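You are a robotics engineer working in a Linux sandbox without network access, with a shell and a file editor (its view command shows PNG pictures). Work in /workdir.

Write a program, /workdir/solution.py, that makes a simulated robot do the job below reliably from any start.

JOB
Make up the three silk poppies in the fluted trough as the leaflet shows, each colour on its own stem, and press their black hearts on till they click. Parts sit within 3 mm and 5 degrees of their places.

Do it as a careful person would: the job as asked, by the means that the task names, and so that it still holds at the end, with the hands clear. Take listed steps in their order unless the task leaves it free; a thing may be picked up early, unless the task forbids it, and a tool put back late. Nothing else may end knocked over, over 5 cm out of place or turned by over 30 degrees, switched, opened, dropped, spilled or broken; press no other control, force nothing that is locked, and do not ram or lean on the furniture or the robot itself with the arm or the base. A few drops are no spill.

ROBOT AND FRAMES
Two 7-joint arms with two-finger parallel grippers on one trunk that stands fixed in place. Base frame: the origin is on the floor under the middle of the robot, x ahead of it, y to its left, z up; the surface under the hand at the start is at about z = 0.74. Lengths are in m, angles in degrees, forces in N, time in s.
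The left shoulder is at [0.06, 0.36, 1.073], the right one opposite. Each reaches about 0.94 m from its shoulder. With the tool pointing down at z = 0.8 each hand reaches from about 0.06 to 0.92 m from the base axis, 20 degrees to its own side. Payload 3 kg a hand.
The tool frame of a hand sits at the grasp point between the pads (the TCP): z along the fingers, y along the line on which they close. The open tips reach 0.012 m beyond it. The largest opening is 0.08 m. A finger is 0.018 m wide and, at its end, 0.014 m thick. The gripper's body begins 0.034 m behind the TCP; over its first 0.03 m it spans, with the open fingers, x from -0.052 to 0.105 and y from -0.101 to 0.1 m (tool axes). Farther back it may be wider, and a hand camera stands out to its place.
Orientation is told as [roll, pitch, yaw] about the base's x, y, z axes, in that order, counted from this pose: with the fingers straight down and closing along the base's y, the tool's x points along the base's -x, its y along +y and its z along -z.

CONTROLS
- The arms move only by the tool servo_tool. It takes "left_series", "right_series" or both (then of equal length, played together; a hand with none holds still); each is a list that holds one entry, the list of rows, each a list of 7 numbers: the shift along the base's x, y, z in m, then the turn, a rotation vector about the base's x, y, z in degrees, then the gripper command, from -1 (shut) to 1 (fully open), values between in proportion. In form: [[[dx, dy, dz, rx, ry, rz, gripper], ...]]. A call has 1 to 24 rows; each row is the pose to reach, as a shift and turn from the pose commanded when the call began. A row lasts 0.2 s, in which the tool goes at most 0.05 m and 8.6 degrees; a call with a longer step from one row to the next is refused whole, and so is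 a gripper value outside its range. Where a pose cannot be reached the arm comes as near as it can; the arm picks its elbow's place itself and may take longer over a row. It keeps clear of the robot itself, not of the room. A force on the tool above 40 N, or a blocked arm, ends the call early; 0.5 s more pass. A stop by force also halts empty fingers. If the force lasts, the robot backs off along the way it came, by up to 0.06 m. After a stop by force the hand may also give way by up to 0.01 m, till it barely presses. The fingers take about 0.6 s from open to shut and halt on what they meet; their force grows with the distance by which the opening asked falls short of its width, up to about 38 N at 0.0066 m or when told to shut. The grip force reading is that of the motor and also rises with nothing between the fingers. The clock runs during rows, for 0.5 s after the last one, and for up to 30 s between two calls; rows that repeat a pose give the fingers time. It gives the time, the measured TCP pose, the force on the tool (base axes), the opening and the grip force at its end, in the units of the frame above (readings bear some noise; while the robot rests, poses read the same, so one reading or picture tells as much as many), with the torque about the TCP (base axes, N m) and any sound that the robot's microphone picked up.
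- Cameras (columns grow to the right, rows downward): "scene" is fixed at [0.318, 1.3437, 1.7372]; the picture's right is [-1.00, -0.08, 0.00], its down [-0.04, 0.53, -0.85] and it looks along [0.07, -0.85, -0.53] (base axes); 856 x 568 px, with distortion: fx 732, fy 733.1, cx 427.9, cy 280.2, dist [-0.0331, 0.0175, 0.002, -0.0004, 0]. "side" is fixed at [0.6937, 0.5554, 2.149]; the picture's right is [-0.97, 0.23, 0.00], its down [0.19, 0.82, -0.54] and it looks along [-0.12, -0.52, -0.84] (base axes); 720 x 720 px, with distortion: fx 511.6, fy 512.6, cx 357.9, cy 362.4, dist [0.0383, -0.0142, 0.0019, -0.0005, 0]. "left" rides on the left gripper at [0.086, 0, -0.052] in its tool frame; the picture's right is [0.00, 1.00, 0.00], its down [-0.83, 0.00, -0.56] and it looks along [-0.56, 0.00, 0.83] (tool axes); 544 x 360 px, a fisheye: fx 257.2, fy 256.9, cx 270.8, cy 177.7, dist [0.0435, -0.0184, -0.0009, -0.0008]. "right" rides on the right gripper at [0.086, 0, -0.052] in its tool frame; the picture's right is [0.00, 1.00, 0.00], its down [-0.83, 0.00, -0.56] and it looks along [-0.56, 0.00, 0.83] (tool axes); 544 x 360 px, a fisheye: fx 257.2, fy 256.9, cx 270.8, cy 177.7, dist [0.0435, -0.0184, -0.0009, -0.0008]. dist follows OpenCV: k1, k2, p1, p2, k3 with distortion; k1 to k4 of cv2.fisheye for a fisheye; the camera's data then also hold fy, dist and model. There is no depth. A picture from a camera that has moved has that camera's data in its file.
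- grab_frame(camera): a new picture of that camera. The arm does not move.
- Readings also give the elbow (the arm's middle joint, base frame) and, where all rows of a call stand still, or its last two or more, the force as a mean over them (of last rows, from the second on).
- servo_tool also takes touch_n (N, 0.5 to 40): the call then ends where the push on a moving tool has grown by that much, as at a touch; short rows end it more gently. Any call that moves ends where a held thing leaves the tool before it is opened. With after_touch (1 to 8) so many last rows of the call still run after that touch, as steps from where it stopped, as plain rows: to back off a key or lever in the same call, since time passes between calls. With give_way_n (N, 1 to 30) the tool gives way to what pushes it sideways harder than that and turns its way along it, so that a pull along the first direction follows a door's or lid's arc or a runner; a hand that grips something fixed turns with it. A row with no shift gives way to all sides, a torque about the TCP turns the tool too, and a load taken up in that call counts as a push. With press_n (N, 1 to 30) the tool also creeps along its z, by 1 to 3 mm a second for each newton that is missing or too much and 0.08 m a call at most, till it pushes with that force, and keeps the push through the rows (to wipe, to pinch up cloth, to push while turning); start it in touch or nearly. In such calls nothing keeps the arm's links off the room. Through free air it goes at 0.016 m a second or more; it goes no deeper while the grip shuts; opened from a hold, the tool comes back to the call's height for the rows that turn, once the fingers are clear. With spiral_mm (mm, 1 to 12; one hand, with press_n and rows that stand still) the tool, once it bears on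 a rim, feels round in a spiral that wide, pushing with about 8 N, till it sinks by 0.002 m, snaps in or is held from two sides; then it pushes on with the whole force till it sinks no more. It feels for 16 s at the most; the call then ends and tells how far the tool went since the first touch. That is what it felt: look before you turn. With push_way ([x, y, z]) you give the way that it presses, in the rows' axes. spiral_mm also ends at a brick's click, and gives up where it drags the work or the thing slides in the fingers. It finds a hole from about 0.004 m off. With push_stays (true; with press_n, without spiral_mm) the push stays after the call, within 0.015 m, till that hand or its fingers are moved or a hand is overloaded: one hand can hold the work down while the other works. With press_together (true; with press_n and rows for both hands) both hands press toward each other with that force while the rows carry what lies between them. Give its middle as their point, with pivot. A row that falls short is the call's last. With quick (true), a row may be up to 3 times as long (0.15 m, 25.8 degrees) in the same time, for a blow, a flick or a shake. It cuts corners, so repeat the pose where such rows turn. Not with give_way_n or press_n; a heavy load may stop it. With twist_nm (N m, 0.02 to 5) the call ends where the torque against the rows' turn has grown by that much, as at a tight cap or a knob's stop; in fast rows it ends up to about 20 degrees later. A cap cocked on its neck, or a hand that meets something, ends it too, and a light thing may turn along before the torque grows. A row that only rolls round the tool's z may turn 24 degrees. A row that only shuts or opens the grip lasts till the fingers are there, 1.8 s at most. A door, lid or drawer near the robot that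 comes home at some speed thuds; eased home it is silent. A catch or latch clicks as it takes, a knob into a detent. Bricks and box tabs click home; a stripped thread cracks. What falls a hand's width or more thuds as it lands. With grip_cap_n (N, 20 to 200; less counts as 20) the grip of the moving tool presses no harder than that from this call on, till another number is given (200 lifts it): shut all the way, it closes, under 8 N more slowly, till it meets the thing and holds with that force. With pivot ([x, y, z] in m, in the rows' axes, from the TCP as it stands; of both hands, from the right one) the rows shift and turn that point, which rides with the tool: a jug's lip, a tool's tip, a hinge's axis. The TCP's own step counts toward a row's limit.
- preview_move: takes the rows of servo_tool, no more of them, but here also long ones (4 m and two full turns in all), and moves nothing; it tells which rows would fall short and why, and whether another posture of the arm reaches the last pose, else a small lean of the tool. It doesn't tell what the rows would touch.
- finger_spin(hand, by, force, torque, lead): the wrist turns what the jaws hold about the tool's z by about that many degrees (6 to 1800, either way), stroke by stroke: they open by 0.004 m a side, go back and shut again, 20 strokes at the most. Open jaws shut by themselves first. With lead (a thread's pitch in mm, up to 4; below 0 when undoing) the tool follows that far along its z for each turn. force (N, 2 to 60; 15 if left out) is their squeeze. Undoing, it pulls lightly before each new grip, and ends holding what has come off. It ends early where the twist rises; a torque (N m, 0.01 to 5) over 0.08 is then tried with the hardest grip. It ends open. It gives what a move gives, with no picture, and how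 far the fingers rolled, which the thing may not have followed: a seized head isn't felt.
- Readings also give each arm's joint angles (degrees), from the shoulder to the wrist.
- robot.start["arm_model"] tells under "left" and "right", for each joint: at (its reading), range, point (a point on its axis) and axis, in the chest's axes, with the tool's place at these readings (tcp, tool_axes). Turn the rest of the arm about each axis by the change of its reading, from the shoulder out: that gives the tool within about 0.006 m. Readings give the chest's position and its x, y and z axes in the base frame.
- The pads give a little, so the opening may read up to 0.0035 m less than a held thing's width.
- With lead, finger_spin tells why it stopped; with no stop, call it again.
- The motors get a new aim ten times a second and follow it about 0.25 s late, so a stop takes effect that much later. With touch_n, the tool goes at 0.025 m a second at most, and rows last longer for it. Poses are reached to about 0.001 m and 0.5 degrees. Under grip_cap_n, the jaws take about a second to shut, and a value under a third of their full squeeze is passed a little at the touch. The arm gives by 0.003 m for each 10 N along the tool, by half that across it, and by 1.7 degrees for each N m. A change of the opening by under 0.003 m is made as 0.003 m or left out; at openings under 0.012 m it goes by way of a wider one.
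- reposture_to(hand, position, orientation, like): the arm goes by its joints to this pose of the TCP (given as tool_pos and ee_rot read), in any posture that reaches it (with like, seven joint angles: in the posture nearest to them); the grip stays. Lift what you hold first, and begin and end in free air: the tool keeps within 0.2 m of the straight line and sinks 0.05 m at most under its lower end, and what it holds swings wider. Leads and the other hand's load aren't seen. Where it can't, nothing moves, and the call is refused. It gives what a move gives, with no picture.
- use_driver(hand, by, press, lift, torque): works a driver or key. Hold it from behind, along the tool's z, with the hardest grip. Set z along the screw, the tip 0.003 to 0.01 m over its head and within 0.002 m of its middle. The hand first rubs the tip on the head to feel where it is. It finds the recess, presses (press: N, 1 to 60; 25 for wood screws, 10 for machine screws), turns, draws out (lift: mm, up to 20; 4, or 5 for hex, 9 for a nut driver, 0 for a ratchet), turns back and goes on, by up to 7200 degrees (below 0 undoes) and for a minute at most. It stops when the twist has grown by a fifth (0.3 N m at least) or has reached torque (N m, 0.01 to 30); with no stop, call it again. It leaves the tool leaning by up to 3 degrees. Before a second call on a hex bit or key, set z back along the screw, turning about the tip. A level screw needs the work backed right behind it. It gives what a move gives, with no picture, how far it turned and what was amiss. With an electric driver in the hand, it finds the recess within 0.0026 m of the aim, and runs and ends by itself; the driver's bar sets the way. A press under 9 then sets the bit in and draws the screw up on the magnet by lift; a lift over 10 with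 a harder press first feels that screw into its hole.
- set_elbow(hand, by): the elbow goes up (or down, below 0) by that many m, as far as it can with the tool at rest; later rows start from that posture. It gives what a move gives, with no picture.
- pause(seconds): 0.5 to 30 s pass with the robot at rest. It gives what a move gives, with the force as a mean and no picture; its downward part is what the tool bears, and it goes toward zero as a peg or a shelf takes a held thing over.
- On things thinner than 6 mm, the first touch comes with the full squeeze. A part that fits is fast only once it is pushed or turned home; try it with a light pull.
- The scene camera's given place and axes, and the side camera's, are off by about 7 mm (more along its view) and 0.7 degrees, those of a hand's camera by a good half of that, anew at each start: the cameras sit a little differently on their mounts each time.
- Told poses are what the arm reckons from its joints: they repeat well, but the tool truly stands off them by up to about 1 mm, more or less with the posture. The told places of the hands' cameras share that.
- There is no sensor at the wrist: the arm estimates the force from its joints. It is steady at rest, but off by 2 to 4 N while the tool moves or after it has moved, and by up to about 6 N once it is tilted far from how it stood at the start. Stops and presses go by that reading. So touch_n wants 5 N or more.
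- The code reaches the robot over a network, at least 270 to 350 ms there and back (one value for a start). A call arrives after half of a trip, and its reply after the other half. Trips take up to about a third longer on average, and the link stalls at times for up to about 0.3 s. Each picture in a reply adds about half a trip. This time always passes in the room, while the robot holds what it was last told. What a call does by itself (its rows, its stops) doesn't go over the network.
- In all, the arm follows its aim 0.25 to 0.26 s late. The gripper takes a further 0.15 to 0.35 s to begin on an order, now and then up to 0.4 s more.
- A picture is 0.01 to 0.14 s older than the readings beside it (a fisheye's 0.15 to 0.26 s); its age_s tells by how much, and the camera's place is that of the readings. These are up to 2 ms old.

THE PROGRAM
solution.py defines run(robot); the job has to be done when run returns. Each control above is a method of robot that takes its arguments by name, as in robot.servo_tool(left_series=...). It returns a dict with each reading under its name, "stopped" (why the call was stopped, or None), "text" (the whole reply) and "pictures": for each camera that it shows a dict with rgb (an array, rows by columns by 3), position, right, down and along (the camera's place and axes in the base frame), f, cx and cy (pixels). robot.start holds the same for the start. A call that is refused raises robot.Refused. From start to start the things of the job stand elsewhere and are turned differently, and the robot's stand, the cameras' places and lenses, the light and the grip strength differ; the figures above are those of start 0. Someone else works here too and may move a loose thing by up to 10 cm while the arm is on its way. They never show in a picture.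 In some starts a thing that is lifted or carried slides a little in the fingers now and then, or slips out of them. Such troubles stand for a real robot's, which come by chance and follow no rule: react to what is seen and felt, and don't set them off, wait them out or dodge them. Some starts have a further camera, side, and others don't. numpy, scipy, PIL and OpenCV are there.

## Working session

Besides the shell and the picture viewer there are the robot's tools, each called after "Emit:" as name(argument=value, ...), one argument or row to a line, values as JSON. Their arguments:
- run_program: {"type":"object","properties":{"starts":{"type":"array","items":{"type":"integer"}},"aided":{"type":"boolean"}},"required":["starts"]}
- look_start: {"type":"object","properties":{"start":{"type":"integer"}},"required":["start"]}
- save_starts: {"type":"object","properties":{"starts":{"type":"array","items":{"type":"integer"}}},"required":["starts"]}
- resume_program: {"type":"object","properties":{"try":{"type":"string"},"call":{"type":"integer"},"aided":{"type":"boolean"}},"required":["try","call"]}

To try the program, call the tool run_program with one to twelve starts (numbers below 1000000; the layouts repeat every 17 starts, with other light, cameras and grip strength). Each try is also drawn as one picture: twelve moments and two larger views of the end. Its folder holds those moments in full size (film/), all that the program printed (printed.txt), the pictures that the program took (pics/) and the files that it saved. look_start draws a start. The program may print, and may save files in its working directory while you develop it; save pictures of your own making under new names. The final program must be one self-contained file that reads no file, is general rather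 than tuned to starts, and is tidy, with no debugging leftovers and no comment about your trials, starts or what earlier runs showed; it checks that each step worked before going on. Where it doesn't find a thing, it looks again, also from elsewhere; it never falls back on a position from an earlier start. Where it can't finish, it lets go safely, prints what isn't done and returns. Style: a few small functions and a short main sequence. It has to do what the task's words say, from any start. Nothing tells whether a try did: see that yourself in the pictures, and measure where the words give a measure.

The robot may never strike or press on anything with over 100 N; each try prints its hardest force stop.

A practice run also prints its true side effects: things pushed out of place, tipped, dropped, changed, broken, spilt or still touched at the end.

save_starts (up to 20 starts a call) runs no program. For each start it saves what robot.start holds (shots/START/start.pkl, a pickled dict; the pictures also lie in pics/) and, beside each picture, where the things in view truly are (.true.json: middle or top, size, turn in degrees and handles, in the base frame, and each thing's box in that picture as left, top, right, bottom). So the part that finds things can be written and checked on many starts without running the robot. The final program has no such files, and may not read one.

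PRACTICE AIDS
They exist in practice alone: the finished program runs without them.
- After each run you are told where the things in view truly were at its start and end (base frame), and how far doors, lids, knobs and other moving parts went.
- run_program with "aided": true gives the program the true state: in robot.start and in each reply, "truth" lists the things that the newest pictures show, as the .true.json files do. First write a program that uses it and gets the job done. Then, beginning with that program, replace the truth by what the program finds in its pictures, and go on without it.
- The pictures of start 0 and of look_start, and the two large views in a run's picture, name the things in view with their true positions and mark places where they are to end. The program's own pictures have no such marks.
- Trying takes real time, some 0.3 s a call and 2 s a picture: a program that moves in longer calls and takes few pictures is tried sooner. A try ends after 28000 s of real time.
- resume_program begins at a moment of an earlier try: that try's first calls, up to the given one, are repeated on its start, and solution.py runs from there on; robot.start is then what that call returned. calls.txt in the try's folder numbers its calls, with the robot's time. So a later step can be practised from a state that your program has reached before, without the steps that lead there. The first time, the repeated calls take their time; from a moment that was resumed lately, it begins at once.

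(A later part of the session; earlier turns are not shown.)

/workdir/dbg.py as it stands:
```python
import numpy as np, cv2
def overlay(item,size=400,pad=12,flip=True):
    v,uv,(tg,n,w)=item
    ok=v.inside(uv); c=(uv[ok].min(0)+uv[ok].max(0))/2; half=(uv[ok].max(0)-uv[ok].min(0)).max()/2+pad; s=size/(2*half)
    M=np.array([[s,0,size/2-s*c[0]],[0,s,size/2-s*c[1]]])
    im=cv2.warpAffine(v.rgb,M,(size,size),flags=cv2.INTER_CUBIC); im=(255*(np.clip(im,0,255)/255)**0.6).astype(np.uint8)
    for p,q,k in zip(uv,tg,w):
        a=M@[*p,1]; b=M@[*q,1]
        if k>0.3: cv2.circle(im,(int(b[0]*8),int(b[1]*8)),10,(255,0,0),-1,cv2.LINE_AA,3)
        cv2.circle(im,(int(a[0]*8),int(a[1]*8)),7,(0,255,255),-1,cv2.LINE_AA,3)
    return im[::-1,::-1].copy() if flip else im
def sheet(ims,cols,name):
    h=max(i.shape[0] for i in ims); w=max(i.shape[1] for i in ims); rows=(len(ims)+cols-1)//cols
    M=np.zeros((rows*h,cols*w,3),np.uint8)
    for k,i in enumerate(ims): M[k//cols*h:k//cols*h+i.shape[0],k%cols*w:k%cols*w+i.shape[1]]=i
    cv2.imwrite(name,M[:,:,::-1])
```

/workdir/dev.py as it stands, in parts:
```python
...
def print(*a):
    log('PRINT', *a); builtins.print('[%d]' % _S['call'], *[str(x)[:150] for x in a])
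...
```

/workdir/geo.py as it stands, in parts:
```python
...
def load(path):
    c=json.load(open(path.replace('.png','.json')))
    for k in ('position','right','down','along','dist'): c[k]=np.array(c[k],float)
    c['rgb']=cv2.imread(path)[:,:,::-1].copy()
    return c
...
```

```bash
cd /workdir && cat src/g_plan.py src/j_job.py
```

```text
# ---------------------------------------------------------------- choosing a grip and a way

HOVER, ASIDE, ABOVE = 0.035, 0.035, 0.007
TILTS, NOTCH = np.array([-45, -40, -30, -20, -10, 0, 5, 10, 15, 20, 25, 30, 35]), 4
HEADINGS = wrap(np.arange(0, 360, NOTCH))
LEANING = np.outer(TILTS == -45, HEADINGS == 0) | np.outer(TILTS == 35, HEADINGS == -180)
ENOUGH = 2


class Site:
    """A place at which a thing is gripped or let go, with the height over it from which the hand looks."""

    def __init__(self, bench, thing, pose, hover=None, skip=(), flower=None):
        self.thing, self.pose, self.flower = thing, pose, flower
        self.hover = hover or (0.055 if "stem" in thing.kind else HOVER)
        self.points = bench.points(thing, *skip)
        self.points = self.points[np.linalg.norm(self.points - pose[:3, 3], axis=1) < 0.45]

    def tool(self, heading, tilt):
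        """The grip from just above; a part that has fallen is taken with the lowest corner of the fingertips."""
        shape = self.thing.shape
        tool = tool_frame(place(self.pose, UP * shape.hold) + UP * ABOVE, heading, tilt)
        corner = place(tool, (0.009 * np.sign(tilt), 0, 0.012))
        if shape.turn:
            return shifted(tool, (*self.pose[:2, 3], TABLE + max(0.0003, shape.hold - 0.008)) - corner)
        return shifted(tool, UP * max(TABLE + 0.0015 - corner[2], 0))

    def opening(self, tool):
        """How wide the fingers have to be to get round the thing."""
        local = place(np.linalg.inv(tool) @ self.pose, self.thing.shape.sparse)
        return min(2 * np.abs(local[np.abs(local[:, 0]) < 0.014, 1]).max(initial=0) + 0.013, OPEN)

    def lookouts(self, arm, tool):
        over = shifted(tool, UP * self.hover)
        return [arm.within(over @ frame(offset)) for offset in ((-0.045, 0, -0.055), (0, ASIDE, 0), (0, -ASIDE, 0))]

    def room(self, arm, tool):
        """How well the hand can work here like this: about the mm that it has to spare."""
        slack = min(arm.slack(tool), arm.slack(shifted(tool, UP * self.hover)))
        if slack < 0 or (self.flower and tilt_of(tool) < -4):
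            return -99
        opening = self.opening(tool)
        clear = arm.clearance(tool, opening, self.points)
        if clear > 0:
            clear = min(clear, *(arm.clearance(pose, opening, self.points) for pose in self.lookouts(arm, tool)[int(tilt_of(tool) > -4):]))
        awkward = abs(tilt_of(tool) - 15) / 8 + abs(arm.twist(tool)) / 50
        return min(1000 * clear, 12 + 1000 * slack, 24) / (1 + awkward / 18)

    def rooms(self, arms):
        """The room for each arm, tilt and heading."""
        return np.array([[[self.room(arm, self.tool(heading, tilt)) for heading in HEADINGS] for tilt in TILTS] for arm in arms])

    def grips(self, arms):
        """The room for taking the thing from here, by arm, tilt and grip."""
        return grippable(self.thing, by_grip(self.rooms(arms), yaw_of(self.pose)))

    def handiest(self, arm, upright=0):
        scores = self.grips([arm])[0] - upright * TILTS[:, None]
        tilt, grip = np.unravel_index(scores.argmax(), scores.shape)
        return self.tool(HEADINGS[grip] + yaw_of(self.pose), TILTS[tilt])


def by_grip(rooms, yaw):
    """The rooms with the heading counted from a thing that is turned by `yaw`."""
    return np.roll(rooms, -int(round(yaw / NOTCH)), 2)


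def grippable(thing, rooms):
    """The rooms, less for grips in which the pads would turn the thing: leaves are best taken between their blades,
    petals where they are narrowest, and what lies on its side across its axis."""
    if thing.shape.spin == 360:
        return np.where(wrap(HEADINGS, 180) == 0, rooms, -99)
    if thing.shape.spin == 72:
        return rooms * (1 - np.abs(wrap(HEADINGS, 36)) / 50)
    askew = np.abs(wrap(HEADINGS, 180)) * (thing.kind == "leaves")
    return np.where(askew > 60, -99, rooms * np.where(askew > 25, 0.5, 1 - askew / 250))


def goal_site(bench, flower, thing):
    if "stem" in thing.kind:
        return Site(bench, thing, frame(bench.hole(flower.along) - UP * HOLE_DEPTH), flower=flower)
    pose = frame(flower.top() - UP * CARRY[thing.kind], bench.leaflet_yaw(thing))
    return Site(bench, thing, pose, HOVER + CARRY[thing.kind], flower.parts, flower)


def ways_aside(bench, thing, stations=None, onward=24):
    """Ways to leave the thing at these sites, or on the bare table; `onward` is the room, by grip, for the leg after."""
    found, onward = [], grippable(thing, onward)
    for station in [Site(bench, thing, frame(spot)) for spot in bench.free_spots(thing)] if stations is None else stations:
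        rooms = station.rooms(bench.arms)
        found += [(station, yaw, by_grip(rooms, yaw), 0.45 * np.minimum(by_grip(rooms, yaw), onward).max()) for yaw in HEADINGS]
    return found


def ways(bench, flower, thing):
    """Each place and turn at which the thing may be let go, as (site, yaw, rooms by grip, how good the way on is).
    To be gripped anew, a stem can be left in an empty hole, and any other part on the table.
    A part that is still tipped over is left so that the hand can lean far over its top."""
    if thing.shape.fall > 20:
        return None, ways_aside(bench, thing, onward=24 * LEANING)
    goal, spin = goal_site(bench, flower, thing), thing.shape.spin or NOTCH
    rooms, holes = goal.rooms(bench.arms), None
    found = [(goal, yaw, by_grip(rooms, yaw), 99) for yaw in yaw_of(goal.pose) + np.arange(0, 360, spin)]
    if "stem" in thing.kind:
        holes = [goal_site(bench, other, thing) for other in bench.flowers if other is not flower and not other.parts]
    return goal, found + ways_aside(bench, thing, holes, np.max([way[2] for way in found], 0))


def choose_grip(bench, things, found):
    """Of these things, the one that is best taken, as (score, site, arm, tool)."""
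    onward = np.max([np.minimum(rooms, worth) + 0.1 * rooms for _, _, rooms, worth in found], 0)
    choices = []
    for thing in things:
        site = Site(bench, thing, thing.pose)
        here = site.grips(bench.arms)
        scores = np.minimum(here, onward) + 0.05 * (here + onward)
        arm, tilt, grip = np.unravel_index(scores.argmax(), scores.shape)
        choices.append((scores.max(), site, bench.arms[arm], site.tool(HEADINGS[grip] + yaw_of(thing.pose), TILTS[tilt])))
    return best_of(choices)


def righted_grip(thing, tool):
    """How a fallen part will sit in this tool, counted in the frame that it has once it is turned up."""
    lying = frame(place(thing.pose, UP * thing.shape.hold), heading_of(tool) + 180 * (tilt_of(tool) > 0), thing.shape.turn)
    return np.linalg.inv(tool) @ lying @ frame(-UP * thing.shape.righted.hold)


def choose_righting(bench, flower, thing):
    """The best grip on a fallen part, as (score, site, arm, tool): the hand leans one way to take it, and the other way
    to put it down. A stem can go straight to its hole; the others are first stood on the table."""
    site, righted, choices = Site(bench, thing, thing.pose), Thing(thing.kind, thing.colour, shape=thing.shape.righted), []
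    stations = [goal_site(bench, flower, righted)] if "stem" in thing.kind else [
        Site(bench, righted, frame(spot), skip=[thing]) for spot in bench.free_spots(thing)]
    sides = range(0, 360, {360: 360, 72: 36, 0: 12}[thing.shape.spin])
    for arm, tilt in itertools.product(bench.arms, [*range(-58, -8, 3), *range(10, 38, 3)]):
        tools = [site.tool(yaw_of(thing.pose) + side + 180 * (tilt > 0), tilt) for side in sides]
        here, tool = best_of((site.room(arm, tool), tool) for tool in tools)
        upright = np.linalg.inv(righted_grip(thing, tool))
        onward = max(station.room(arm, frame(station.pose[:3, 3], yaw) @ upright) for station in stations for yaw in HEADINGS[::2])
        choices.append((min(here, onward) + 0.05 * (here + onward), site, arm, tool))
    return best_of(choices)


def choose_drop(arm, found):
    """The best place for what the arm holds, and the thing's pose there."""
    def score(way):
        room = way[0].room(arm, frame(way[0].pose[:3, 3], way[1]) @ np.linalg.inv(arm.grip))
        return min(room, way[3]) + 0.1 * room
    site, yaw, _, _ = best = max(found, key=score)
    if score(best) < ENOUGH:
        raise Trouble(f"there is no room to put the {arm.held} anywhere")
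    return site, frame(site.pose[:3, 3], yaw)


def choose_trough_grip(bench, shift):
    """The best grip for sliding the trough by this much, as (room, arm, tool): across its middle, or across an end."""
    trough, others = bench.trough, bench.points(bench.trough, *bench.mounted())
    passing = np.concatenate([others - share * shift for share in np.linspace(0.1, 1, 10)])
    if trough.covers(passing, 0.004) or (trough.points() + shift)[:, 0].min() < 0.575:
        return -99, None, None
    points, choices = np.concatenate([bench.points(), passing]), []
    for arm, along, side, tilt in itertools.product(bench.arms, (0, -0.116, 0.116), (0, 180), (10, 30, 44, 48)):
        tool = tool_frame(place(trough.pose, (along, 0, 0.051)), yaw_of(trough.pose) + side, tilt)
        room = min(arm.clearance(tool, OPEN, points), arm.slack(tool), arm.slack(shifted(tool, shift)))
        choices.append((min(1000 * room, 5) - abs(arm.twist(tool)) / 500 - tilt / 200, arm, tool))
    return best_of(choices)


# ---------------------------------------------------------------- the job

LEAN, ASKEW = 0.003, {"leaves": 2, "ring": 3.2, "cup": 3.2}  # what is let pass


def lift_clear(bench):
    """Frees the hands after a mishap and lifts them a little."""
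    for arm in bench.arms:
        if arm.held and not arm.grips(arm.held):
            arm.held.upset, arm.held = True, None
        if not arm.held and arm.gap == 0:
            arm.go(gap=arm.read("finger_gap") + 0.014)
        if arm.pose[2, 3] < 1:
            away = UP if abs(tilt_of(arm.pose)) < 42 or arm.held else -arm.pose[:3, 2]
            arm.go(arm.within(shifted(arm.pose, away * 0.05)), step=0.015)


def persist(bench, name, action, *arguments):
    """Tries an action till it works, looking the bench over again after each mishap."""
    for attempt in range(9):
        try:
            if attempt:
                lift_clear(bench)
                survey(bench, 0.04 * (attempt % 3 - 1))
            return action(bench, *arguments)
        except (Trouble, bench.robot.Refused) as trouble:
            print(f"{name}: {trouble}")
    raise Trouble(name)


def next_parts(bench, flower, step):
    """The things from which the flower's next part is to be taken. What has fallen over is seen to first."""
    things = [] if bench.holder() else bench.in_sight(*flower.needs(step))
    for thing in things:
        if thing.upset:
            examine(bench, thing)
        if thing.upset:
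            if choose_righting(bench, flower, thing)[0] > 2 * ENOUGH:
                pick_fallen(bench, flower, thing)
            return [thing]
    return things or [bench.holder().held]


def carry(bench, flower, step):
    """Takes the flower's next part one leg of its way: to its place, or to where it can be gripped better."""
    things = next_parts(bench, flower, step)
    goal, found = ways(bench, flower, things[0])
    if not bench.holder():
        pick(bench, things, found)
    arm = bench.holder()
    part = arm.held
    if put(bench, arm, [way for way in found if not (arm.doubt and way[0] is goal)] or found) is goal:
        part.shape, part.upset = SHAPES[part.kind], True
        flower.arm, flower.askew = arm, check_seat(bench, arm, flower, part)
        part.upset = False
        bench.loose.remove(part)
        flower.parts.append(part)


def mount(bench, flower, step):
    """Brings a part to its place and sets it the way that the leaflet shows."""
    for _ in range(7):
        if len(flower.parts) <= STEPS.index(step):
            carry(bench, flower, step)
    if len(flower.parts) <= STEPS.index(step):
        raise Trouble("no grip will do")
    handle = flower.parts[0 if step == "leaves" else -1]  # leaves lie too low for the hand, but turn with the stem
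    for _ in range(4):
        if abs(flower.askew) > ASKEW.get(step, 1):
            turn_part(bench, flower.arm, site_on(bench, flower, handle), -flower.askew)
            flower.askew = check_seat(bench, flower.arm, flower, flower.parts[-1])


def finish(bench, flower):
    """Presses the heart on. The stem has play in its hole and the leaves on the stem, so after that the poppy may have
    to be drawn upright, and its leaves pushed back round; where a push falls short, the next goes farther."""
    arm, turn, farther = flower.arm, 0, 0
    for _ in range(12):
        lean = find_lean(bench, arm, flower)
        upright = np.linalg.norm(lean) < LEAN
        if not (flower.clicked and upright):
            press_heart(bench, arm, flower, lean * (not upright))
        elif abs(wanted := -check_seat(bench, arm, flower, flower.parts[1])) > ASKEW["leaves"] + 1:
            turn, farther = wanted, farther + 0.7 * np.clip(wanted * np.sign(turn), -9, 9)
            push_leaves(bench, flower, turn, np.clip(farther, -12, 15))
        else:
            return
    print(f"Not done: the {flower} is not quite straight." if flower.clicked else f"Not done: the {flower}'s heart has not clicked.")


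def slide_home(bench):
    """Slides the trough back to where it stood."""
    for _ in range(4):
        if bench.home is not None and np.linalg.norm(shift := (bench.home - bench.trough.pose)[:3, 3]) > 0.012:
            slide(bench, shift)


def withdraw(bench):
    """Leaves nothing in the hands and takes them clear."""
    lift_clear(bench)
    if arm := bench.holder():
        put(bench, arm, ways_aside(bench, arm.held))
    for arm in bench.arms:
        travel(bench, arm, rest_pose(arm))


def run(robot):
    bench = Bench(robot)
    try:
        persist(bench, "looking over the bench", survey)
        for step, flower in itertools.product(STEPS, bench.flowers):
            persist(bench, f"the {step} of the {flower}", mount, flower, step)
        with contextlib.suppress(Trouble):
            persist(bench, "sliding the trough back", slide_home)
        for flower in 2 * bench.flowers:
            persist(bench, f"finishing the {flower}", finish, flower)
    except Trouble as trouble:
        print(f"Not done: {trouble}, and what comes after it.")
    with contextlib.suppress(Trouble):
        persist(bench, "taking the hands clear", withdraw)
```

```bash
cd /workdir && cat src/h_work.py
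```

```text
# ---------------------------------------------------------------- taking and placing

PECKS = [(0, 0), (1.2, 0), (-1.2, 0), (0.6, 1), (-0.6, -1), (-0.6, 1), (0.6, -1), (2.4, 0), (-2.4, 0),
         (1.8, 1), (-1.8, 1), (-1.8, -1), (1.8, -1), (3.6, 0), (-3.6, 0)]  # ahead and across, in mm
SLIDES = sorted((np.array([x, y, 0]) / 100 for x in range(-12, 5, 2) for y in range(-14, 15, 2) if x or y), key=np.linalg.norm)


def look_at(bench, arm, site, tool, gap=None):
    """Three views of a site: from high above, and from either side of the way down to it."""
    views = []
    for lookout in site.lookouts(arm, tool):
        travel(bench, arm, lookout, None if arm.held else gap or site.opening(tool))
        views.append(arm.look())
    return views


def best_fit(views, thing, pose, spread):
    """Petals are nearly alike, so each of the five is tried in front."""
    turns = spins(pose, 360, 72) if thing.shape.spin == 72 else [pose]
    return max((fit(views, thing, turn, spread) for turn in turns), key=lambda result: result[1])


def locate(views, thing, height=3, least=0.4):
    """Finds a thing again near where it was, in close views, to a fraction of a mm."""
    lean = 2 if "stem" in thing.kind else 0
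    yaws = range(-10, 11, 1 if thing.kind == "foam" else 10) if thing.shape.spin else [0]
    turns = [thing.pose @ frame(yaw=yaw) for yaw in yaws]
    pose, _ = search(views, thing, turns, grid(13, 1.3))
    pose, _ = search(views, thing, [pose], grid(4, 1, height))
    pose, share = best_fit(views, thing, pose, (3, 3, height, lean, lean, 6 * bool(thing.shape.spin)))
    if share < least:
        raise Trouble(f"the {thing} is not where it was")
    return pose


def best_turn(views, thing, pose, shifts):
    """The pads may turn a thing by up to half the way from one firm grip to the next."""
    return search(views, thing, [pose @ frame(yaw=yaw) for yaw in np.linspace(-0.25, 0.25, 19) * thing.shape.spin], shifts)[0]


def after_slide(views, thing, pose, spread):
    """The best fit if the thing has slid down, swung or turned between the pads."""
    middle = place(pose, UP * thing.shape.hold)
    swings = np.linspace(-1, 1, 21) * (5 if "stem" in thing.kind else 30)
    drops = np.outer(np.arange(-0.016, 0.0021, 0.001), UP)
    pose, _ = search(views, thing, [turned(pose, (0, swing, 0), middle) for swing in swings], drops)
    pose = best_turn(views, thing, pose, drops / 5) if thing.shape.spin else pose
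    return fit(views, thing, fit(views, thing, pose, spread)[0], spread)


def feel_grip(arm, views, just_gripped=False):
    """Measures how the held thing sits in the fingers. Spreads count from the hand: ahead, across and up."""
    thing, level = arm.held, tool_frame((0, 0, 0), 0, tilt_of(views[-1].tool))
    views = [view.seen_from(view.tool @ np.linalg.inv(level)) for view in views if abs(view.gap - views[-1].gap) < 0.0004]
    before, is_stem, spin = level @ arm.grip, "stem" in thing.kind, bool(thing.shape.spin)
    if just_gripped:
        spread = (0.3, 1, 0.3, 2, 1, 0) if is_stem else (0.15, 1, 0.7, 0.3, 0.3, 8 * spin)
        pose, share = fit(views, thing, before, spread)
        other, better = fit(views, thing, best_turn(views, thing, before, grid(0, 1)), spread) if spin else (pose, share)
    else:
        pose, share = fit(views, thing, before, (0.3, 0.3, 0.3, 1, 3, 0) if is_stem else (0.03, 0.3, 0.7, 0.3, 0.2, 2 * spin))
        other, better = after_slide(views, thing, before, (1, 0.3, 2, 1, 6, 0) if is_stem else (0.6, 0.3, 3, 0.5, 4, 4 * spin))
    if 1 - better < 0.75 * (1 - share):
        pose, share = other, better
    if is_stem and not just_gripped:
        foot = Thing("foot", "green")
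        pose, _ = search(views[:1], foot, [pose], np.outer(np.arange(-0.012, 0.012, 0.0005), (1, 0, 0)))
        pose, _ = fit(views[:1], foot, pose, (2, 0.3, 0, 0, 0, 0), (3, 2, 1.5))
    arm.grip = np.linalg.inv(level) @ pose
    return share


def close_on(arm, site, tool, force):
    """Goes down to a thing from over it and grips it."""
    arm.arrive(shifted(tool, UP * site.hover), gap=site.opening(tool))
    arm.arrive(shifted(tool, UP * 0.006), tool, step=0.012)
    arm.squeeze(site.thing, force)


def open_and_rise(arm, rise, by=0.014):
    arm.go(gap=arm.read("finger_gap") + by)
    arm.arrive(shifted(arm.pose, UP * rise), step=0.015)


def slide(bench, shift):
    """Slides the trough over the table. It drags behind and turns a little, so it is looked at before and after."""
    def look_over(tool):
        travel(bench, arm, shifted(tool @ back, UP * 0.07), OPEN)
        return locate([arm.look()], Thing("foam", "green", bench.trough.pose), 0.3, 0.25)

    room, arm, tool = choose_trough_grip(bench, shift)
    if room < ENOUGH:
        raise Trouble("there is no room to slide the trough")
    back, start = frame((0, 0, -0.06)), bench.trough.pose
    before = look_over(tool)
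    tool = before @ np.linalg.inv(start) @ tool
    arm.arrive(tool @ back, tool, step=0.012)
    arm.squeeze(bench.trough, 200)
    arm.go(shifted(tool, shift + 0.005 * unit(shift)), shifted(tool, shift), step=0.005)
    bench.move_trough(shifted(start, shift))
    arm.go(gap=OPEN)
    arm.go(arm.pose @ back, step=0.012)
    bench.move_trough(look_over(shifted(tool, shift)) @ np.linalg.inv(before) @ start)


def make_room(bench, choose, least):
    """Slides the trough aside if that makes for a better grip, and no farther than it takes."""
    here, best = bench.trough.pose, (least, None)
    for shift in SLIDES:
        if best[0] < 10 and choose_trough_grip(bench, shift)[0] > ENOUGH:
            bench.move_trough(shifted(here, shift))
            best = best_of([best, (choose()[0], shift)])
            bench.move_trough(here)
    if best[1] is not None:
        bench.home = here if bench.home is None else bench.home
        slide(bench, best[1])
        raise Trouble("the trough was in the way and has been slid aside")


def grasp(bench, choose):
    """Looks closely at the thing that `choose` picks out and grips it; returns the arm, the site and the pose seen."""
    for _ in range(3):
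        score, site, arm, tool = choose()
        if score < 5:
            make_room(bench, choose, max(score + 2, ENOUGH))
        thing = site.thing
        if score < ENOUGH:
            raise Trouble(f"there is no room to take the {thing} to its place")
        seen = locate(look_at(bench, arm, site, tool), thing, least=0.25 if thing.upset else 0.4)
        floors = STEM_FLOORS if "stem" in thing.kind and not thing.upset else [TABLE]
        thing.pose = shifted(seen, UP * min(np.subtract(floors, seen[2, 3]), key=abs))
        heading = heading_of(tool) + wrap(yaw_of(seen) - yaw_of(site.pose), 36) * (thing.shape.spin == 360)
        site = Site(bench, thing, thing.pose)
        tool = site.tool(heading, tilt_of(tool))
        if site.room(arm, tool) > 1:
            close_on(arm, site, tool, 20 if SHAPES[thing.kind].spin else 200)
            arm.held, arm.doubt = thing, False
            return arm, site, seen
    raise Trouble(f"the {thing} lies closer to something than it seemed")


def pick(bench, things, found):
    """Takes up the handiest of these things."""
    arm, site, seen = grasp(bench, lambda: choose_grip(bench, things, found))
    view = arm.look()
    arm.grip = np.linalg.inv(view.tool) @ seen
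    arm.grip[1, 3] -= place(arm.grip, UP * arm.held.shape.hold)[1]
    feel_grip(arm, [view], just_gripped=True)
    arm.sag = (view.tool @ arm.grip - site.pose)[2, 3]
    arm.arrive(shifted(arm.pose, UP * site.hover), step=0.015)


def examine(bench, thing):
    """Looks from close by how a part lies that may have fallen over."""
    site = Site(bench, Thing("calyx", "green"), thing.pose, hover=0.055, skip=[thing])
    arm = max(bench.arms, key=lambda arm: site.rooms([arm]).max())
    views = look_at(bench, arm, site, site.handiest(arm), OPEN)
    score, pose, shape = best_of((score + share, pose, model.shape) for model in attitudes(thing)
                                 for pose, score, share in [lay_over(views, model, thing.pose[:3, 3])])
    if score < 0.8:
        bench.mirages.append(place(thing.pose, UP * thing.shape.hold))
        raise Trouble(f"the {thing} is not where it seemed to be")
    thing.pose, thing.shape, thing.upset = pose, shape, bool(shape.fall)


def pick_fallen(bench, flower, thing):
    """Takes up a part that has fallen over, so that it can be put down more upright."""
    arm, site, _ = grasp(bench, lambda: choose_righting(bench, flower, thing))
    arm.grip, arm.sag, arm.doubt = righted_grip(thing, arm.pose), 0, "stem" not in thing.kind
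    thing.shape = thing.shape.righted
    arm.arrive(shifted(arm.pose, UP * site.hover), step=0.01)


def mouth(bench, site, views):
    """The point at which the held thing's foot has to enter: a hole's middle, or the top of a stem."""
    kind, flower = site.thing.kind, site.flower
    if "stem" in kind:
        target = Thing("eyelet", "white", frame(bench.hole(flower.along)))
    else:
        in_red = flower.colour == "red" and kind in ("cup", "heart")
        target = Thing(f"tip for {kind}", "not red" if in_red else "deep green", frame(flower.top()))
    return np.append(locate(views, target, 0.3 if "stem" in kind else 3, 0.18)[:2, 3], target.pose[2, 3])


def aim(bench, arm, site, pose, depth):
    """Brings the held thing just over its place; returns the tool's pose at which it is about to enter."""
    tool, foot_views = pose @ np.linalg.inv(arm.grip), []
    if "stem" in arm.held.kind:  # its foot shows only against the table, not against the foam
        travel(bench, arm, arm.within(shifted(tool, bench.trough.pose[:3, :3] @ (0, -0.085, site.hover))))
        foot_views.append(arm.look())
    views = look_at(bench, arm, site, tool)
    for closer in (True, False):
        share = feel_grip(arm, foot_views + views)
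        entry = mouth(bench, site, [without_held(view, arm) for view in views]) + UP * arm.sag
        tool = frame(entry, yaw_of(pose)) @ np.linalg.inv(arm.grip)
        if share < 0.2 or arm.clearance(shifted(tool, -UP * depth), site.opening(tool), site.points) < 0.001:
            arm.doubt = True
            raise Trouble(f"the {arm.held} sits too badly in the fingers")
        if closer:
            arm.arrive(shifted(tool, UP * (site.hover - depth)), shifted(tool, UP * 0.008), step=0.02)
            views.append(arm.look())
    return tool


def peck(arm, tool, depth, offsets):
    """Dips the held thing into its place, trying round about where it meets a rim; tells whether it went in."""
    for ahead, across in offsets:
        start = shifted(tool, frame(yaw=heading_of(tool))[:3, :3] @ (ahead, across, 0) / 1000)
        arm.arrive(shifted(start, UP * 0.004))
        arm.go(shifted(start, -UP * 0.0045), step=0.004)
        lag = arm.lag()
        if lag < 0.0022 and depth > 0.005:
            arm.go(shifted(start, -UP * depth), step=0.005, touch_n=9)
        if lag < 0.0022 and start[2, 3] - arm.pose[2, 3] > depth / 2:
            return True
        arm.go(shifted(start, UP * (0.004 if lag < 0.007 else 0.016)))
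        if lag > 0.007:
            break
    return False


def thread(bench, arm, site, pose):
    """Puts the held part on its stem, or the held stem in its hole. A stem swings in the fingers when it meets
    a rim, so it is measured anew after each dip."""
    is_stem = "stem" in arm.held.kind
    depth = HOLE_DEPTH - 0.001 if is_stem else CARRY[arm.held.kind]
    for offsets in [[offset] for offset in PECKS[:9]] if is_stem else [PECKS[:3], PECKS[:9], PECKS]:
        if peck(arm, aim(bench, arm, site, pose, depth), depth, offsets):
            return
    arm.doubt = True
    raise Trouble(f"the {arm.held} does not go in")


def set_down(bench, arm, site, pose):
    """Stands the held part on the table."""
    travel(bench, arm, shifted(pose @ np.linalg.inv(arm.grip), UP * site.hover))
    if not arm.held.upset:
        feel_grip(arm, [arm.look()])
    tool = shifted(pose @ np.linalg.inv(arm.grip), UP * (arm.sag + 0.0005))
    arm.go(shifted(tool, UP * 0.015), tool, step=0.005, touch_n=9)


def put(bench, arm, found):
    """Leaves what the arm holds at the best of these places; returns that site.
    A part that slips out right over its place may well have landed there."""
    thing, (site, pose) = arm.held, choose_drop(arm, found)
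    try:
        (thread if site.flower else set_down)(bench, arm, site, pose)
    except Trouble:
        if arm.grips(thing) or np.linalg.norm((arm.pose @ arm.grip - pose)[:2, 3]) > 0.01:
            raise
        thing.upset = True
    thing.pose, arm.held = shifted(arm.pose @ arm.grip, -UP * arm.sag), None
    open_and_rise(arm, site.hover, 0.007 if thing.kind == "heart" else 0.014)
    return site


# ---------------------------------------------------------------- checking and finishing

LAID_LOW = -80  # the tilt at which the fingers reach in under the petals


def check_seat(bench, arm, flower, part):
    """Looks whether the part sits where it belongs; returns by how much it is turned from the leaflet's way."""
    seat = frame((*part.pose[:2, 3], flower.seat(part.kind)), yaw_of(part.pose))
    model, proud = (Thing("crown", "yellow"), 0.003) if part.kind == "heart" else (part, 0)
    for side, height in ((0, 0.055), (25, 0.09), (-25, 0.03)):
        heading = yaw_of(bench.trough.pose) + 90 + side * arm.sign
        front = place(seat, UP * part.shape.hold) + frame(yaw=heading)[:3, :3] @ (-0.1, 0, height)
        travel(bench, arm, arm.within(tool_frame(front, heading, 15)), OPEN)
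        views = [arm.look()]
        pose, _ = search(views, model, spins(shifted(seat, UP * proud), model.shape.spin, 6), grid(2, 1, 8))
        pose, share = best_fit(views, model, pose, (0.7, 0.7, 3, 1, 1, 5 * bool(model.shape.spin)))
        if share > 0.3 and abs(pose[2, 3] - seat[2, 3] - proud) < 0.005 + proud:
            part.pose = frame(seat[:3, 3], yaw_of(pose))
            return wrap(yaw_of(pose) - bench.leaflet_yaw(part), part.shape.spin) if part.shape.spin else 0
    raise Trouble(f"the {part} has not stayed in its place")


def site_on(bench, flower, part):
    return Site(bench, part, part.pose, skip=flower.parts, flower=flower)


def turn_part(bench, arm, site, angle):
    """Grips a part of a poppy and turns it a little."""
    tool = site.handiest(arm, upright=0.2)
    travel(bench, arm, shifted(tool, UP * site.hover), site.opening(tool))
    close_on(arm, site, tool, 20)
    arm.go(turned(tool, UP * angle, site.pose[:3, 3]))
    open_and_rise(arm, site.hover)


def press_heart(bench, arm, flower, lean):
    """Bears on the heart with the edge of the shut fingertips, draws the poppy back by its lean, and presses on,
    a few newtons at a time, till the heart clicks."""
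    heart = flower.parts[-1]
    tool = site_on(bench, flower, heart).handiest(arm, upright=0.5)
    tool[:3, 3] = place(heart.pose, UP * heart.shape.height) - tool[:3, :3] @ (np.interp(tilt_of(tool), (0, 10), (0, 0.007)), 0, 0.012)
    travel(bench, arm, shifted(tool, UP * 0.04))
    arm.arrive(shifted(tool, UP * 0.035), gap=0, grip_cap_n=200)
    arm.arrive(shifted(tool, UP * 0.012), step=0.01)
    rest, snaps = arm.read("ft_force")[2], arm.snaps
    for depth in np.arange(-0.003, 0.025, 0.002):
        arm.go(shifted(tool, -UP * depth), step=0.004)
        bears = arm.lag() > 0.0015
        if bears and lean.any():
            tool, lean = shifted(tool, -lean), 0 * lean
            arm.go(shifted(tool, -UP * depth), step=0.002)
        flower.clicked |= arm.snaps > snaps
        if (flower.clicked and not lean.any()) or arm.read("ft_force")[2] - rest > 30:
            break
    arm.go(shifted(tool, UP * 0.006), step=0.003)
    arm.go(shifted(tool, UP * 0.04), step=0.01)
    flower.clicked |= arm.snaps > snaps


def find_lean(bench, arm, flower):
    """Finds the heart again, and the poppy's head with it; returns how far it stands from over the stem's foot."""
    heart = flower.parts[-1]
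    site = site_on(bench, flower, heart)
    seen = locate(look_at(bench, arm, site, site.handiest(arm)), Thing("crown", "yellow", heart.pose), least=0.25)
    foot = flower.parts[0].pose[:3, 3]
    lean = (seen[:3, 3] - foot) * [1, 1, 0]
    for part in flower.parts[1:]:
        part.pose[:2, 3] = (foot + lean * (part.pose[2, 3] - foot[2]) / (heart.pose[2, 3] - foot[2]))[:2]
    return lean


def blade_sweep(leaves, turn, farther, ahead):
    """The poses in which a corner of the shut fingertips, pointing `ahead`, pushes a blade round by this angle."""
    last, way, poses = ahead + wrap(yaw_of(leaves.pose) + turn + 90 - ahead, 180), np.sign(turn), []
    for push in last + way * np.linspace(-abs(turn) - 18, farther, 3 + int(abs(turn)) // 10):
        tool = tool_frame(place(frame(leaves.pose[:3, 3], push), (-0.0064, -0.019 * way, 0.012)), ahead + 180, LAID_LOW)
        poses.append(tool @ frame((0, 0.014 * np.clip((push - ahead) / 5, -1, 1), -0.012)))
    back = frame(yaw=ahead)[:3, :3] @ (-0.05, 0, 0)
    return [shifted(poses[0], back), *poses, shifted(poses[-1], back)]


def push_leaves(bench, flower, turn, farther):
    """Under the petals there is no room to grip the leaves, so they are turned from the front, with the hand laid low.
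    The wrist bends that way only if the fingers point to the arm's own side."""
    leaves, ahead = flower.parts[1], yaw_of(bench.trough.pose) + 90
    points = bench.points(leaves)

    def room(arm, heading):
        reaching = np.degrees(np.arctan2(*(leaves.pose[:3, 3] - arm.shoulder)[1::-1]))
        return min((arm.sign * (heading - reaching) - 10) / 2000, *(min(arm.clearance(pose, 0, points), arm.slack(pose) / 2)
                                                                    for pose in blade_sweep(leaves, turn, farther, heading)))

    arm, heading = max(itertools.product(bench.arms, ahead + np.arange(-30, 31, 5)), key=lambda choice: room(*choice))
    if room(arm, heading) < 0.001:
        raise Trouble("there is no room to turn the leaves")
    sweep = blade_sweep(leaves, turn, farther, heading)
    front = tool_frame(place(frame(leaves.pose[:3, 3], heading), (-0.15, 0, 0.08)), heading + 180, -20)
    travel(bench, arm, front, 0)
    arm.arrive(sweep[0], sweep[1], step=0.012)
    arm.arrive(*sweep[2:-1], step=0.002)
    arm.arrive(sweep[-1], front, step=0.012)
```

```bash
cd /workdir && cat dev.py x6.py sub.py lg.sh vf.py sv.py simplan.py; ls runs
```

```text
# ======== DEV TAIL (not in the final file)
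import pickle, time, traceback, builtins
_LOG = open('log.txt', 'w'); _FITS = []; _S = dict(call=0, robot=None, t=0, pecks=[], bench=None)
def log(*a):
    _LOG.write('[%d %.0fs] ' % (_S['call'], _S['t']) + ' '.join(str(x) for x in a) + '\n'); _LOG.flush()
def print(*a):
    log('PRINT', *a); builtins.print('[%d]' % _S['call'], *[str(x)[:150] for x in a])
def _r(x, k=1): return np.round(np.asarray(x, float), k).tolist()
def _p(pose): return '%s y%.1f l%.1f' % (_r(pose[:3, 3] * 1000), yaw_of(pose), np.degrees(np.arccos(np.clip(pose[2, 2], -1, 1))))
class _Robot:
    def __init__(s, r): s.r = r; s.start = r.start; s.Refused = r.Refused
    def __getattr__(s, name):
        def f(**k):
            _S['call'] += 1; rep = getattr(s.r, name)(**k); _S['t'] = rep.get('time', _S['t'])
            for p in rep.get('pictures', {}).values(): p['call'] = _S['call']
            heard = [l for l in rep['text'].split('\n') if 'heard' in l]
            if rep.get('stopped') or heard: log('   !', rep.get('stopped'), heard, rep.get('left_ft_force'), rep.get('right_ft_force'))
            if name == 'set_elbow': log('   elbow', k['hand'])
            return rep
        return f
_fit = fit
def _att(t):
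    al = [SHAPES[t.kind], *FALLEN.get(t.kind, []), *(f.righted for f in FALLEN.get(t.kind, []))]
    return al.index(t.shape)
def fit(views, thing, pose, spread, *a):
    out, share = _fit(views, thing, pose, spread, *a)
    caller = traceback.extract_stack(limit=5); names = [c.name for c in caller]
    if 'sightings' not in names:
        vs = []
        for v in views:
            d = {k: x for k, x in v.__dict__.items() if k not in ('rgb', 'tints', 'clear', 'picture')}
            d['picture'] = {k: x for k, x in v.picture.items() if k != 'rgb'}; d['clear'] = cv2.imencode('.png', v.clear)[1]; vs.append(d)
        _FITS.append(dict(call=_S['call'], who=[n for n in names[:-1] if n[0] != '<' and n != 'best_fit'][-1], views=vs, kind=thing.kind, att=_att(thing), colour=thing.colour, pose=pose, spread=spread, out=out, share=share, args=a))
    return out, share
def _wrap(name, before=None, after=None):
    f = globals()[name]
    def g(*a, **k):
        st = before(*a, **k) if before else None
        out = f(*a, **k)
        if after: after(st, out, *a, **k)
        return out
    g.__name__ = name; globals()[name] = g
def _lev(arm): return tool_frame((0, 0, 0), 0, tilt_of(arm.pose)) @ arm.grip
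def _lp(P): return '%s rot%s' % (_r(P[:3, 3] * 1000), _r(Rotation.from_matrix(P[:3, :3]).as_euler('zyx', degrees=True)[::-1]))
_wrap('survey', None, lambda st, out, b, *a: log('SURVEY trough', _p(b.trough.pose), '|', '; '.join('%s %s' % (t, None if t.pose is None else _p(t.pose) + (' A%d' % _att(t) if t.upset else '')) for t in b.loose)))
_wrap('locate', lambda v, t, *a, **k: t.pose.copy(), lambda st, out, v, t, *a, **k: log('  locate', t, len(v), _p(out), 'd', _r((out - st)[:3, 3] * 1000), 'share %.2f' % max(f['share'] for f in _FITS[-5:] if f['kind'] == t.kind and f['call'] == _S['call'])))
_wrap('feel_grip', lambda arm, *a, **k: _lev(arm), lambda st, out, arm, v, *a, **k: log('  grip', arm.held, len(v), _lp(_lev(arm)), 'd', _r((_lev(arm) - st)[:3, 3] * 1000), 'share %.2f gap %.1f sag %.1f' % (out or 0, 1000 * arm.read('finger_gap'), 1000 * arm.sag)))
def _ch(name):
    def after(st, out, *a):
        if 'make_room' not in [c.name for c in traceback.extract_stack(limit=6)]:
            log(name, out[1].thing, out[2].side, _p(out[1].pose), 'h%.0f t%.0f room %.0f score %.1f' % (heading_of(out[3]), tilt_of(out[3]), out[1].room(out[2], out[3]), out[0]))
    return after
_wrap('choose_grip', None, _ch('PICK')); _wrap('choose_righting', None, _ch('RIGHT'))
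_wrap('examine', None, lambda st, out, b, t: (log(' EXAMINE', t, _p(t.pose), [x.shape for x in attitudes(t)].index(t.shape)), _S['pecks'].append('E%d' % [x.shape for x in attitudes(t)].index(t.shape))))
_wrap('slide', lambda b, sh: (log('SLIDE', _r(1000 * sh), (lambda r, a, t: (r, a and a.side, a and (heading_of(t), tilt_of(t))))(*choose_trough_grip(b, sh))), _S['pecks'].append('SLIDE')), None)
_wrap('choose_drop', None, lambda st, out, arm, *a: log(' DROP', _p(out[1]), 'h%.0f t%.0f room %.0f' % (heading_of(T := out[1] @ np.linalg.inv(arm.grip)), tilt_of(T), out[0].room(arm, T))))
def _pk(st, out, arm, tool, *a):
    n = _S.pop('lags', 0); d = a[1][n - 1] if out else None
    log('  PECK', arm.held, d); _S['pecks'].append(arm.held.kind[:2] + ('' if d == (0, 0) else 'X' if d is None else '(%g,%g)' % d))
_wrap('peck', lambda *a: _S.pop('lags', 0), _pk)
_lag = Arm.lag
def _l(s): x = _lag(s); _S['lags'] = _S.get('lags', 0) + 1; log('   lag %.1f F' % (x * 1000), s.read('ft_force').tolist()); return x
Arm.lag = _l
_wrap('check_seat', None, lambda st, out, b, arm, f, part: log('  SEAT', part, 'dz %.1f' % (1000 * (_FITS[-1]['out'][2, 3] - f.seat(part.kind))), 'share %.2f' % max(x['share'] for x in _FITS[-5:] if x['call'] == _S['call']), 'yaw err %.1f' % out))
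_wrap('turn_part', None, lambda st, out, b, arm, site, angle: (log('  TWIST', site.thing, _r(angle), 'h%.0f t%.0f' % (heading_of(arm.pose), tilt_of(arm.pose))), _S['pecks'].append('T%d' % angle)))
_wrap('press_heart', None, lambda st, out, b, arm, f, lean: (log('  PRESS', f.clicked, _r(1000 * lean), 'h%.0f t%.0f' % (heading_of(arm.pose), tilt_of(arm.pose))), _S['pecks'].append('CLICK' if f.clicked else 'NOCLICK')))
_wrap('find_lean', None, lambda st, out, b, arm, f: (log('  LEAN', f, d := _r(1000 * out[:2])), _S['pecks'].append('L%.0f' % np.hypot(*d))))
_wrap('push_leaves', None, lambda st, out, b, f, turn, more: (log('  PUSH', f, _r(turn), _r(more)), _S['pecks'].append('P%d' % turn)))
_wrap('set_down', None, lambda st, out, *a: _S['pecks'].append('_'))
_run = run
def run(robot):
    t0 = time.time()
    try: _run(_Robot(robot))
    except Exception: builtins.print(traceback.format_exc()[-1500:]); log(traceback.format_exc())
    finally:
        pickle.dump(_FITS, open('fits.pkl', 'wb')); builtins.print('calls', _S['call'], 'sim', _S['t'], 'real %.0f' % (time.time() - t0), ' '.join(_S['pecks']))
_arrive = Arm.arrive; _D = dict(rng=None, todo=None)
def _arr(s, *stops, **k):
    if _D['rng'] is None:
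        _D['rng'] = np.random.default_rng(int(abs(s.robot.start['right_tool_pos'][0] * 1e4 + s.robot.start['left_tool_pos'][1] * 1e6)))
        _D['todo'] = {k: int(_D['rng'].integers(0, 3)) for k in STEPS}; _D['todo']['stem'] = -1
    names = [c.name for c in traceback.extract_stack(limit=8)]
    if s.held and not s.held.upset and 'aim' in names and 'steer' in names and np.linalg.norm((stops[-1] - s.pose)[:2, 3]) > 0.11:
        kind = s.held.kind.split()[-1]
        if _D['todo'][kind] == 0:
            _D['todo'][kind] = -1; poses = s.path(stops, 0.035); at = poses[int(len(poses) * _D['rng'].uniform(0.2, 0.85))]
            s.go(*poses[:[p is at for p in poses].index(True) + 1]); s.go(gap=s.read('finger_gap') + 0.006); s.go(gap=0)
            log('LETGO', s.held, _p(s.pose)); _S['pecks'].append('<%s>' % kind)
            raise Trouble('let go')
        _D['todo'][kind] -= 1
    return _arrive(s, *stops, **k)
Arm.arrive = _arr
_fin = finish
def finish(*a): pass
def sub(p,a,b):
    p=p if '.' in p else __import__('glob').glob('/workdir/src/%s_*.py'%p)[0]
    s=open(p).read(); assert s.count(a)==1,(p,s.count(a),a); open(p,'w').write(s.replace(a,b,1))
#!/bin/sh
# lg.sh RUN from to
awk -F'[[ ]' -v a=$2 -v b=$3 '$2+0>=a && $2+0<=b' runs/$1/log.txt | sed 's/green //; s/the commanded pose now.*//' | cut -c1-${4:-150}
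from load import *
import sys,os,re
def runfits(run):
    d=glob.glob('/workdir/runs/%s*'%run)[0] if not os.path.isdir('/workdir/runs/'+run) else '/workdir/runs/'+run
    calls=[int(l.split()[0]) for l in open(d+'/calls.txt') if 'grab_frame' in l]
    pics=sorted([p for p in glob.glob(d+'/pics/*.png') if not os.path.basename(p).startswith('000')],key=lambda p:int(os.path.basename(p).split('_')[0]))
    if len(pics)<len(calls):
        off=len(open(d+'/calls.txt').readlines())-int(re.search(r'calls (\d+)',open(d+'/printed.txt').read())[1]); calls=[c-off for c in calls if c>off]
    name=dict(zip(calls,pics)); F=pickle.load(open(d+'/fits.pkl','rb'))
    def mk(dd):
        v=View.__new__(View); v.__dict__.update(dd); v.picture=dict(dd['picture']); v.picture['rgb']=cv2.imread(name[v.picture['call']])[:,:,::-1].copy()
        v.rgb=v.picture['rgb'].astype(np.float32); v.tints={}; v.clear=cv2.imdecode(dd['clear'],0); return v
    for f in F: f['get']=(lambda f=f:[mk(x) for x in f['views']])
    return F,name
if __name__=='__main__':
    F,name=runfits(sys.argv[1]); ims=[]; size=int(os.environ.get('SZ',400))
    for a in sys.argv[2:]:
        if a=='list':
            for i,f in enumerate(F): print(i,f['call'],f['who'],f['kind'],[v['picture'].get('call') for v in f['views']],round(f['share'],2))
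        elif a[0]=='p': ims.append((255*(cv2.imread(name[int(a[1:])])[::-1,::-1,::-1]/255)**0.6).astype(np.uint8))
        else:
            f=F[int(a)]
            for v in f['get'](): ims.append(show(v,[SHAPES[f['kind']],*FALLEN.get(f['kind'],[]),*(x.righted for x in FALLEN.get(f['kind'],[]))][f.get('att',0)],f['out'],f['colour'],size))
    if ims: sheet(ims,min(len(ims),int(os.environ.get('COLS',3))),'v/o.png')
from vf import *
import json
def survey_views(run, first=0):
    F,name=runfits(run); cs=sorted(name)[first:first+6]; tours=[]
    for side,cc in (('left',cs[:3]),('right',cs[3:])):
        a=Arm.__new__(Arm); a.mount=np.eye(4); a.white=None
        vs=[without_hand(View(dict(json.load(open(name[c].replace('.png','.json'))),rgb=cv2.imread(name[c])[:,:,::-1].copy()),0.08,np.eye(4),None)) for c in cc]
        tours.append(a.calibrate(vs))
    return tours
def triang(obs):
    from scipy.optimize import least_squares
    r=least_squares(lambda p:np.concatenate([v.project(p[None])[0]-uv for v,uv in obs]),[0.9,0,0.8]); return r.x,np.abs(r.fun).max()
def old_views(run):
    e=pickle.load(open(f'/workdir/runs/{run}/e.pkl','rb')); tours=[]
    for side in ('left','right'):
        a=Arm.__new__(Arm); a.mount=np.eye(4); a.white=None
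        tours.append(a.calibrate([without_hand(View(p,0.08,np.eye(4),None)) for p in e[side]]))
    return tours
def bench0(s=0):
    class R: start=pickle.load(open(f'/workdir/shots/{s%17}/start.pkl','rb'))
    return Bench(R)
from load import *
import time,sys
from lay import things
NAMES={'leaves':'leaf pair','calyx':'flower calyx','ring':'wide petal ring','cup':'small petal cup'}
def true_bench(s):
    class R: start=pickle.load(open(f'shots/{s}/start.pkl','rb'))
    b=Bench(R); T=things(s); t=[t for t in T if 'trough' in t['name']][0]; b.trough.pose=frame((*t['centre'][:2],TABLE),t['yaw'])
    b.leaflet.pose=pickle.load(open('leaflets.pkl','rb'))[s]
    rng=np.random.default_rng(s); T=[T[i] for i in rng.permutation(len(T))]
    for th in b.loose:
        if th.kind=='heart': continue
        t=[t for t in T if t['name']==NAMES.get(th.kind,th.kind)][0]; T.remove(t); th.pose=frame((*t['centre'][:2],t['foot_top_z'][0]),t['yaw'])
    b.find_rack(); return b
def sim(s,b=None):
    b=b or true_bench(s); out=''; t0=time.time()
    for step in STEPS[:-1]:
        out+=' | '+step[:2]
        for f in b.flowers:
            for leg in range(3):
                c=[t for t in b.loose if (t.kind,t.colour)==f.needs(step)] if leg==0 else [th]
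                try:
                    goal,found=ways(b,f,c[0]); site,arm,tool=choose_grip(b,c,found); th=site.thing
                    arm.held=th; arm.grip=np.linalg.inv(tool)@th.pose; to,pose=choose_drop(arm,found); t2=pose@np.linalg.inv(arm.grip); arm.held=None
                except Trouble as e: th=c[0]; out+=' !!(%.2f,%.2f)'%tuple(th.pose[:2,3]); b.arms[0].held=b.arms[1].held=None; to=goal; pose=goal.pose
                else: out+=('>' if leg else ' ')+'%s%.0f,%.0f'%(arm.side[0],site.room(arm,tool),to.room(arm,t2))
                th.pose=pose
                if to is goal: break
            b.loose.remove(th)
            if step!='stem': th.pose=frame((*f.top()[:2],f.seat(th.kind)),yaw_of(pose))
            f.parts.append(th)
    print(s,round(time.time()-t0),out,flush=True)
if __name__=='__main__':
    for s in sys.argv[1:]: sim(int(s))
002_start0
003_start0
004_start9
005_start9
006_start9
007_start9
008_start9
009_start9
010_start9
011_start9
012_start9
013_start9
014_start9
015_start9
016_start9
017_start9
018_start9
019_start102
019_start103
019_start104
019_start105
019_start106
019_start107
019_start108
019_start109
019_start110
019_start112
019_start114
019_start116
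020_start9
021_start3
021_start9
022_start3
022_start9
023_start1
023_start3
023_start6
023_start9
024_start1
024_start12
024_start3
024_start6
024_start7
024_start9
025_start1
026_start1
027_start9
028_start205
028_start206
028_start207
028_start208
028_start210
028_start212
028_start215
028_start219
029_start210
030_start210
031_start210
032_start210
033_start11
033_start15
033_start2
033_start8
034_start17
034_start22
034_start27
034_start30
034_start31
034_start33
035_start33
036_start33
037_start11
037_start12
037_start2
037_start4
037_start7
037_start8
038_start11
038_start2
038_start4
038_start7
038_start8
```

```bash
cd /workdir && ls runs/038_start8 && cat runs/038_start8/printed.txt | head -40 && python3 -c "
import json
for t in json.load(open('shots/0/pics/000_scene.true.json')) if True else []: print(t if isinstance(t,str) else {k:v for k,v in t.items() if k!='box'})
" 2>&1 | cut -c1-220 | head -30; cat load.py lay.py
```

```text
calls.txt
film
film.png
fits.pkl
log.txt
pics
printed.txt
solution.py
[146] the leaves of the cream poppy: let go
[176] the leaves of the cream poppy: the left arm stopped: stopped in row 1 (left hand): the held thing left the tool; the commanded pose is now the measure
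[209] the leaves of the cream poppy: the fingers did not close on the green leaves
[368] the calyx of the blue poppy: let go
[474] the calyx of the red poppy: there is no room to take the green calyx to its place
[493] the calyx of the red poppy: the green calyx is not where it seemed to be
[514] the calyx of the red poppy: there is no room to take the green calyx to its place
[536] the calyx of the red poppy: the green calyx is not where it seemed to be
[558] the calyx of the red poppy: there is no room to take the green calyx to its place
[587] the calyx of the red poppy: the trough was in the way and has been slid aside
[611] the calyx of the red poppy: the green calyx is not where it seemed to be
[642] the calyx of the red poppy: the trough was in the way and has been slid aside
[780] the ring of the red poppy: let go
[873] the cup of the cream poppy: let go
[887] the cup of the cream poppy: the cream cup is not to be seen
[900] the cup of the cream poppy: the cream cup is not to be seen
[914] the cup of the cream poppy: the cream cup is not to be seen
[927] the cup of the cream poppy: the cream cup is not to be seen
[940] the cup of the cream poppy: the cream cup is not to be seen
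[954] the cup of the cream poppy: the cream cup is not to be seen
[967] the cup of the cream poppy: the cream cup is not to be seen
[980] the cup of the cream poppy: the cream cup is not to be seen
[980] Not done: the cup of the cream poppy, and what comes after it.
calls 983 sim 1995.7 real 1925 me lo sh le T10 <leaves> E1 E1 E1 _ E1 _ E0 E0 le T12 le T-4 <calyx> E0 E0 E0 caX ca(-1.2,0) ca E0 E0 SLIDE E0 SLIDE ca ri ri(1.2,0) _ <ring> E0 ri cu(1.2,0) <cup>
time_s
things
import glob,pickle
for f in sorted(glob.glob('/workdir/src/[a-y]_*.py')): exec(compile(open(f).read(),f,'exec'))
s=open('/workdir/shapefit.py').read()
from dbg import sheet
exec(s[s.index('def old_mount'):s.index('def lathe')]); exec(s[s.index('def white_of'):s.index('def shapefit')])
import json,glob,pickle,sys
import numpy as np
def things(s):
    best={}
    for f in glob.glob(f'shots/{s}/pics/*.true.json'):
        for t in json.load(open(f))['things']:
            best[(t['name'],tuple(t['centre']))]=t
    return sorted(best.values(),key=lambda t:t['name'])
if __name__=='__main__':
  for s in range(17):
    st=pickle.load(open(f'shots/{s}/start.pkl','rb'))
    print('---',s,st['left_tool_pos'],st['right_tool_pos'],st['left_ee_rot'],st['chest position'],list(st['pictures']), np.round(st['pictures']['scene']['position'],2), st['pictures']['left']['rgb'].shape, st['pictures']['left']['f'])
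    d={}
    for t in things(s):
        d.setdefault(t['name'],[]).append('(%.3f %.3f y%d%s)'%(t['centre'][0],t['centre'][1],t['yaw'],' t%d'%t['tilt'] if t['tilt'] else ''))
    print('; '.join(k+': '+''.join(v) for k,v in d.items()), set(t['foot_top_z'][0] for t in things(s)))
```

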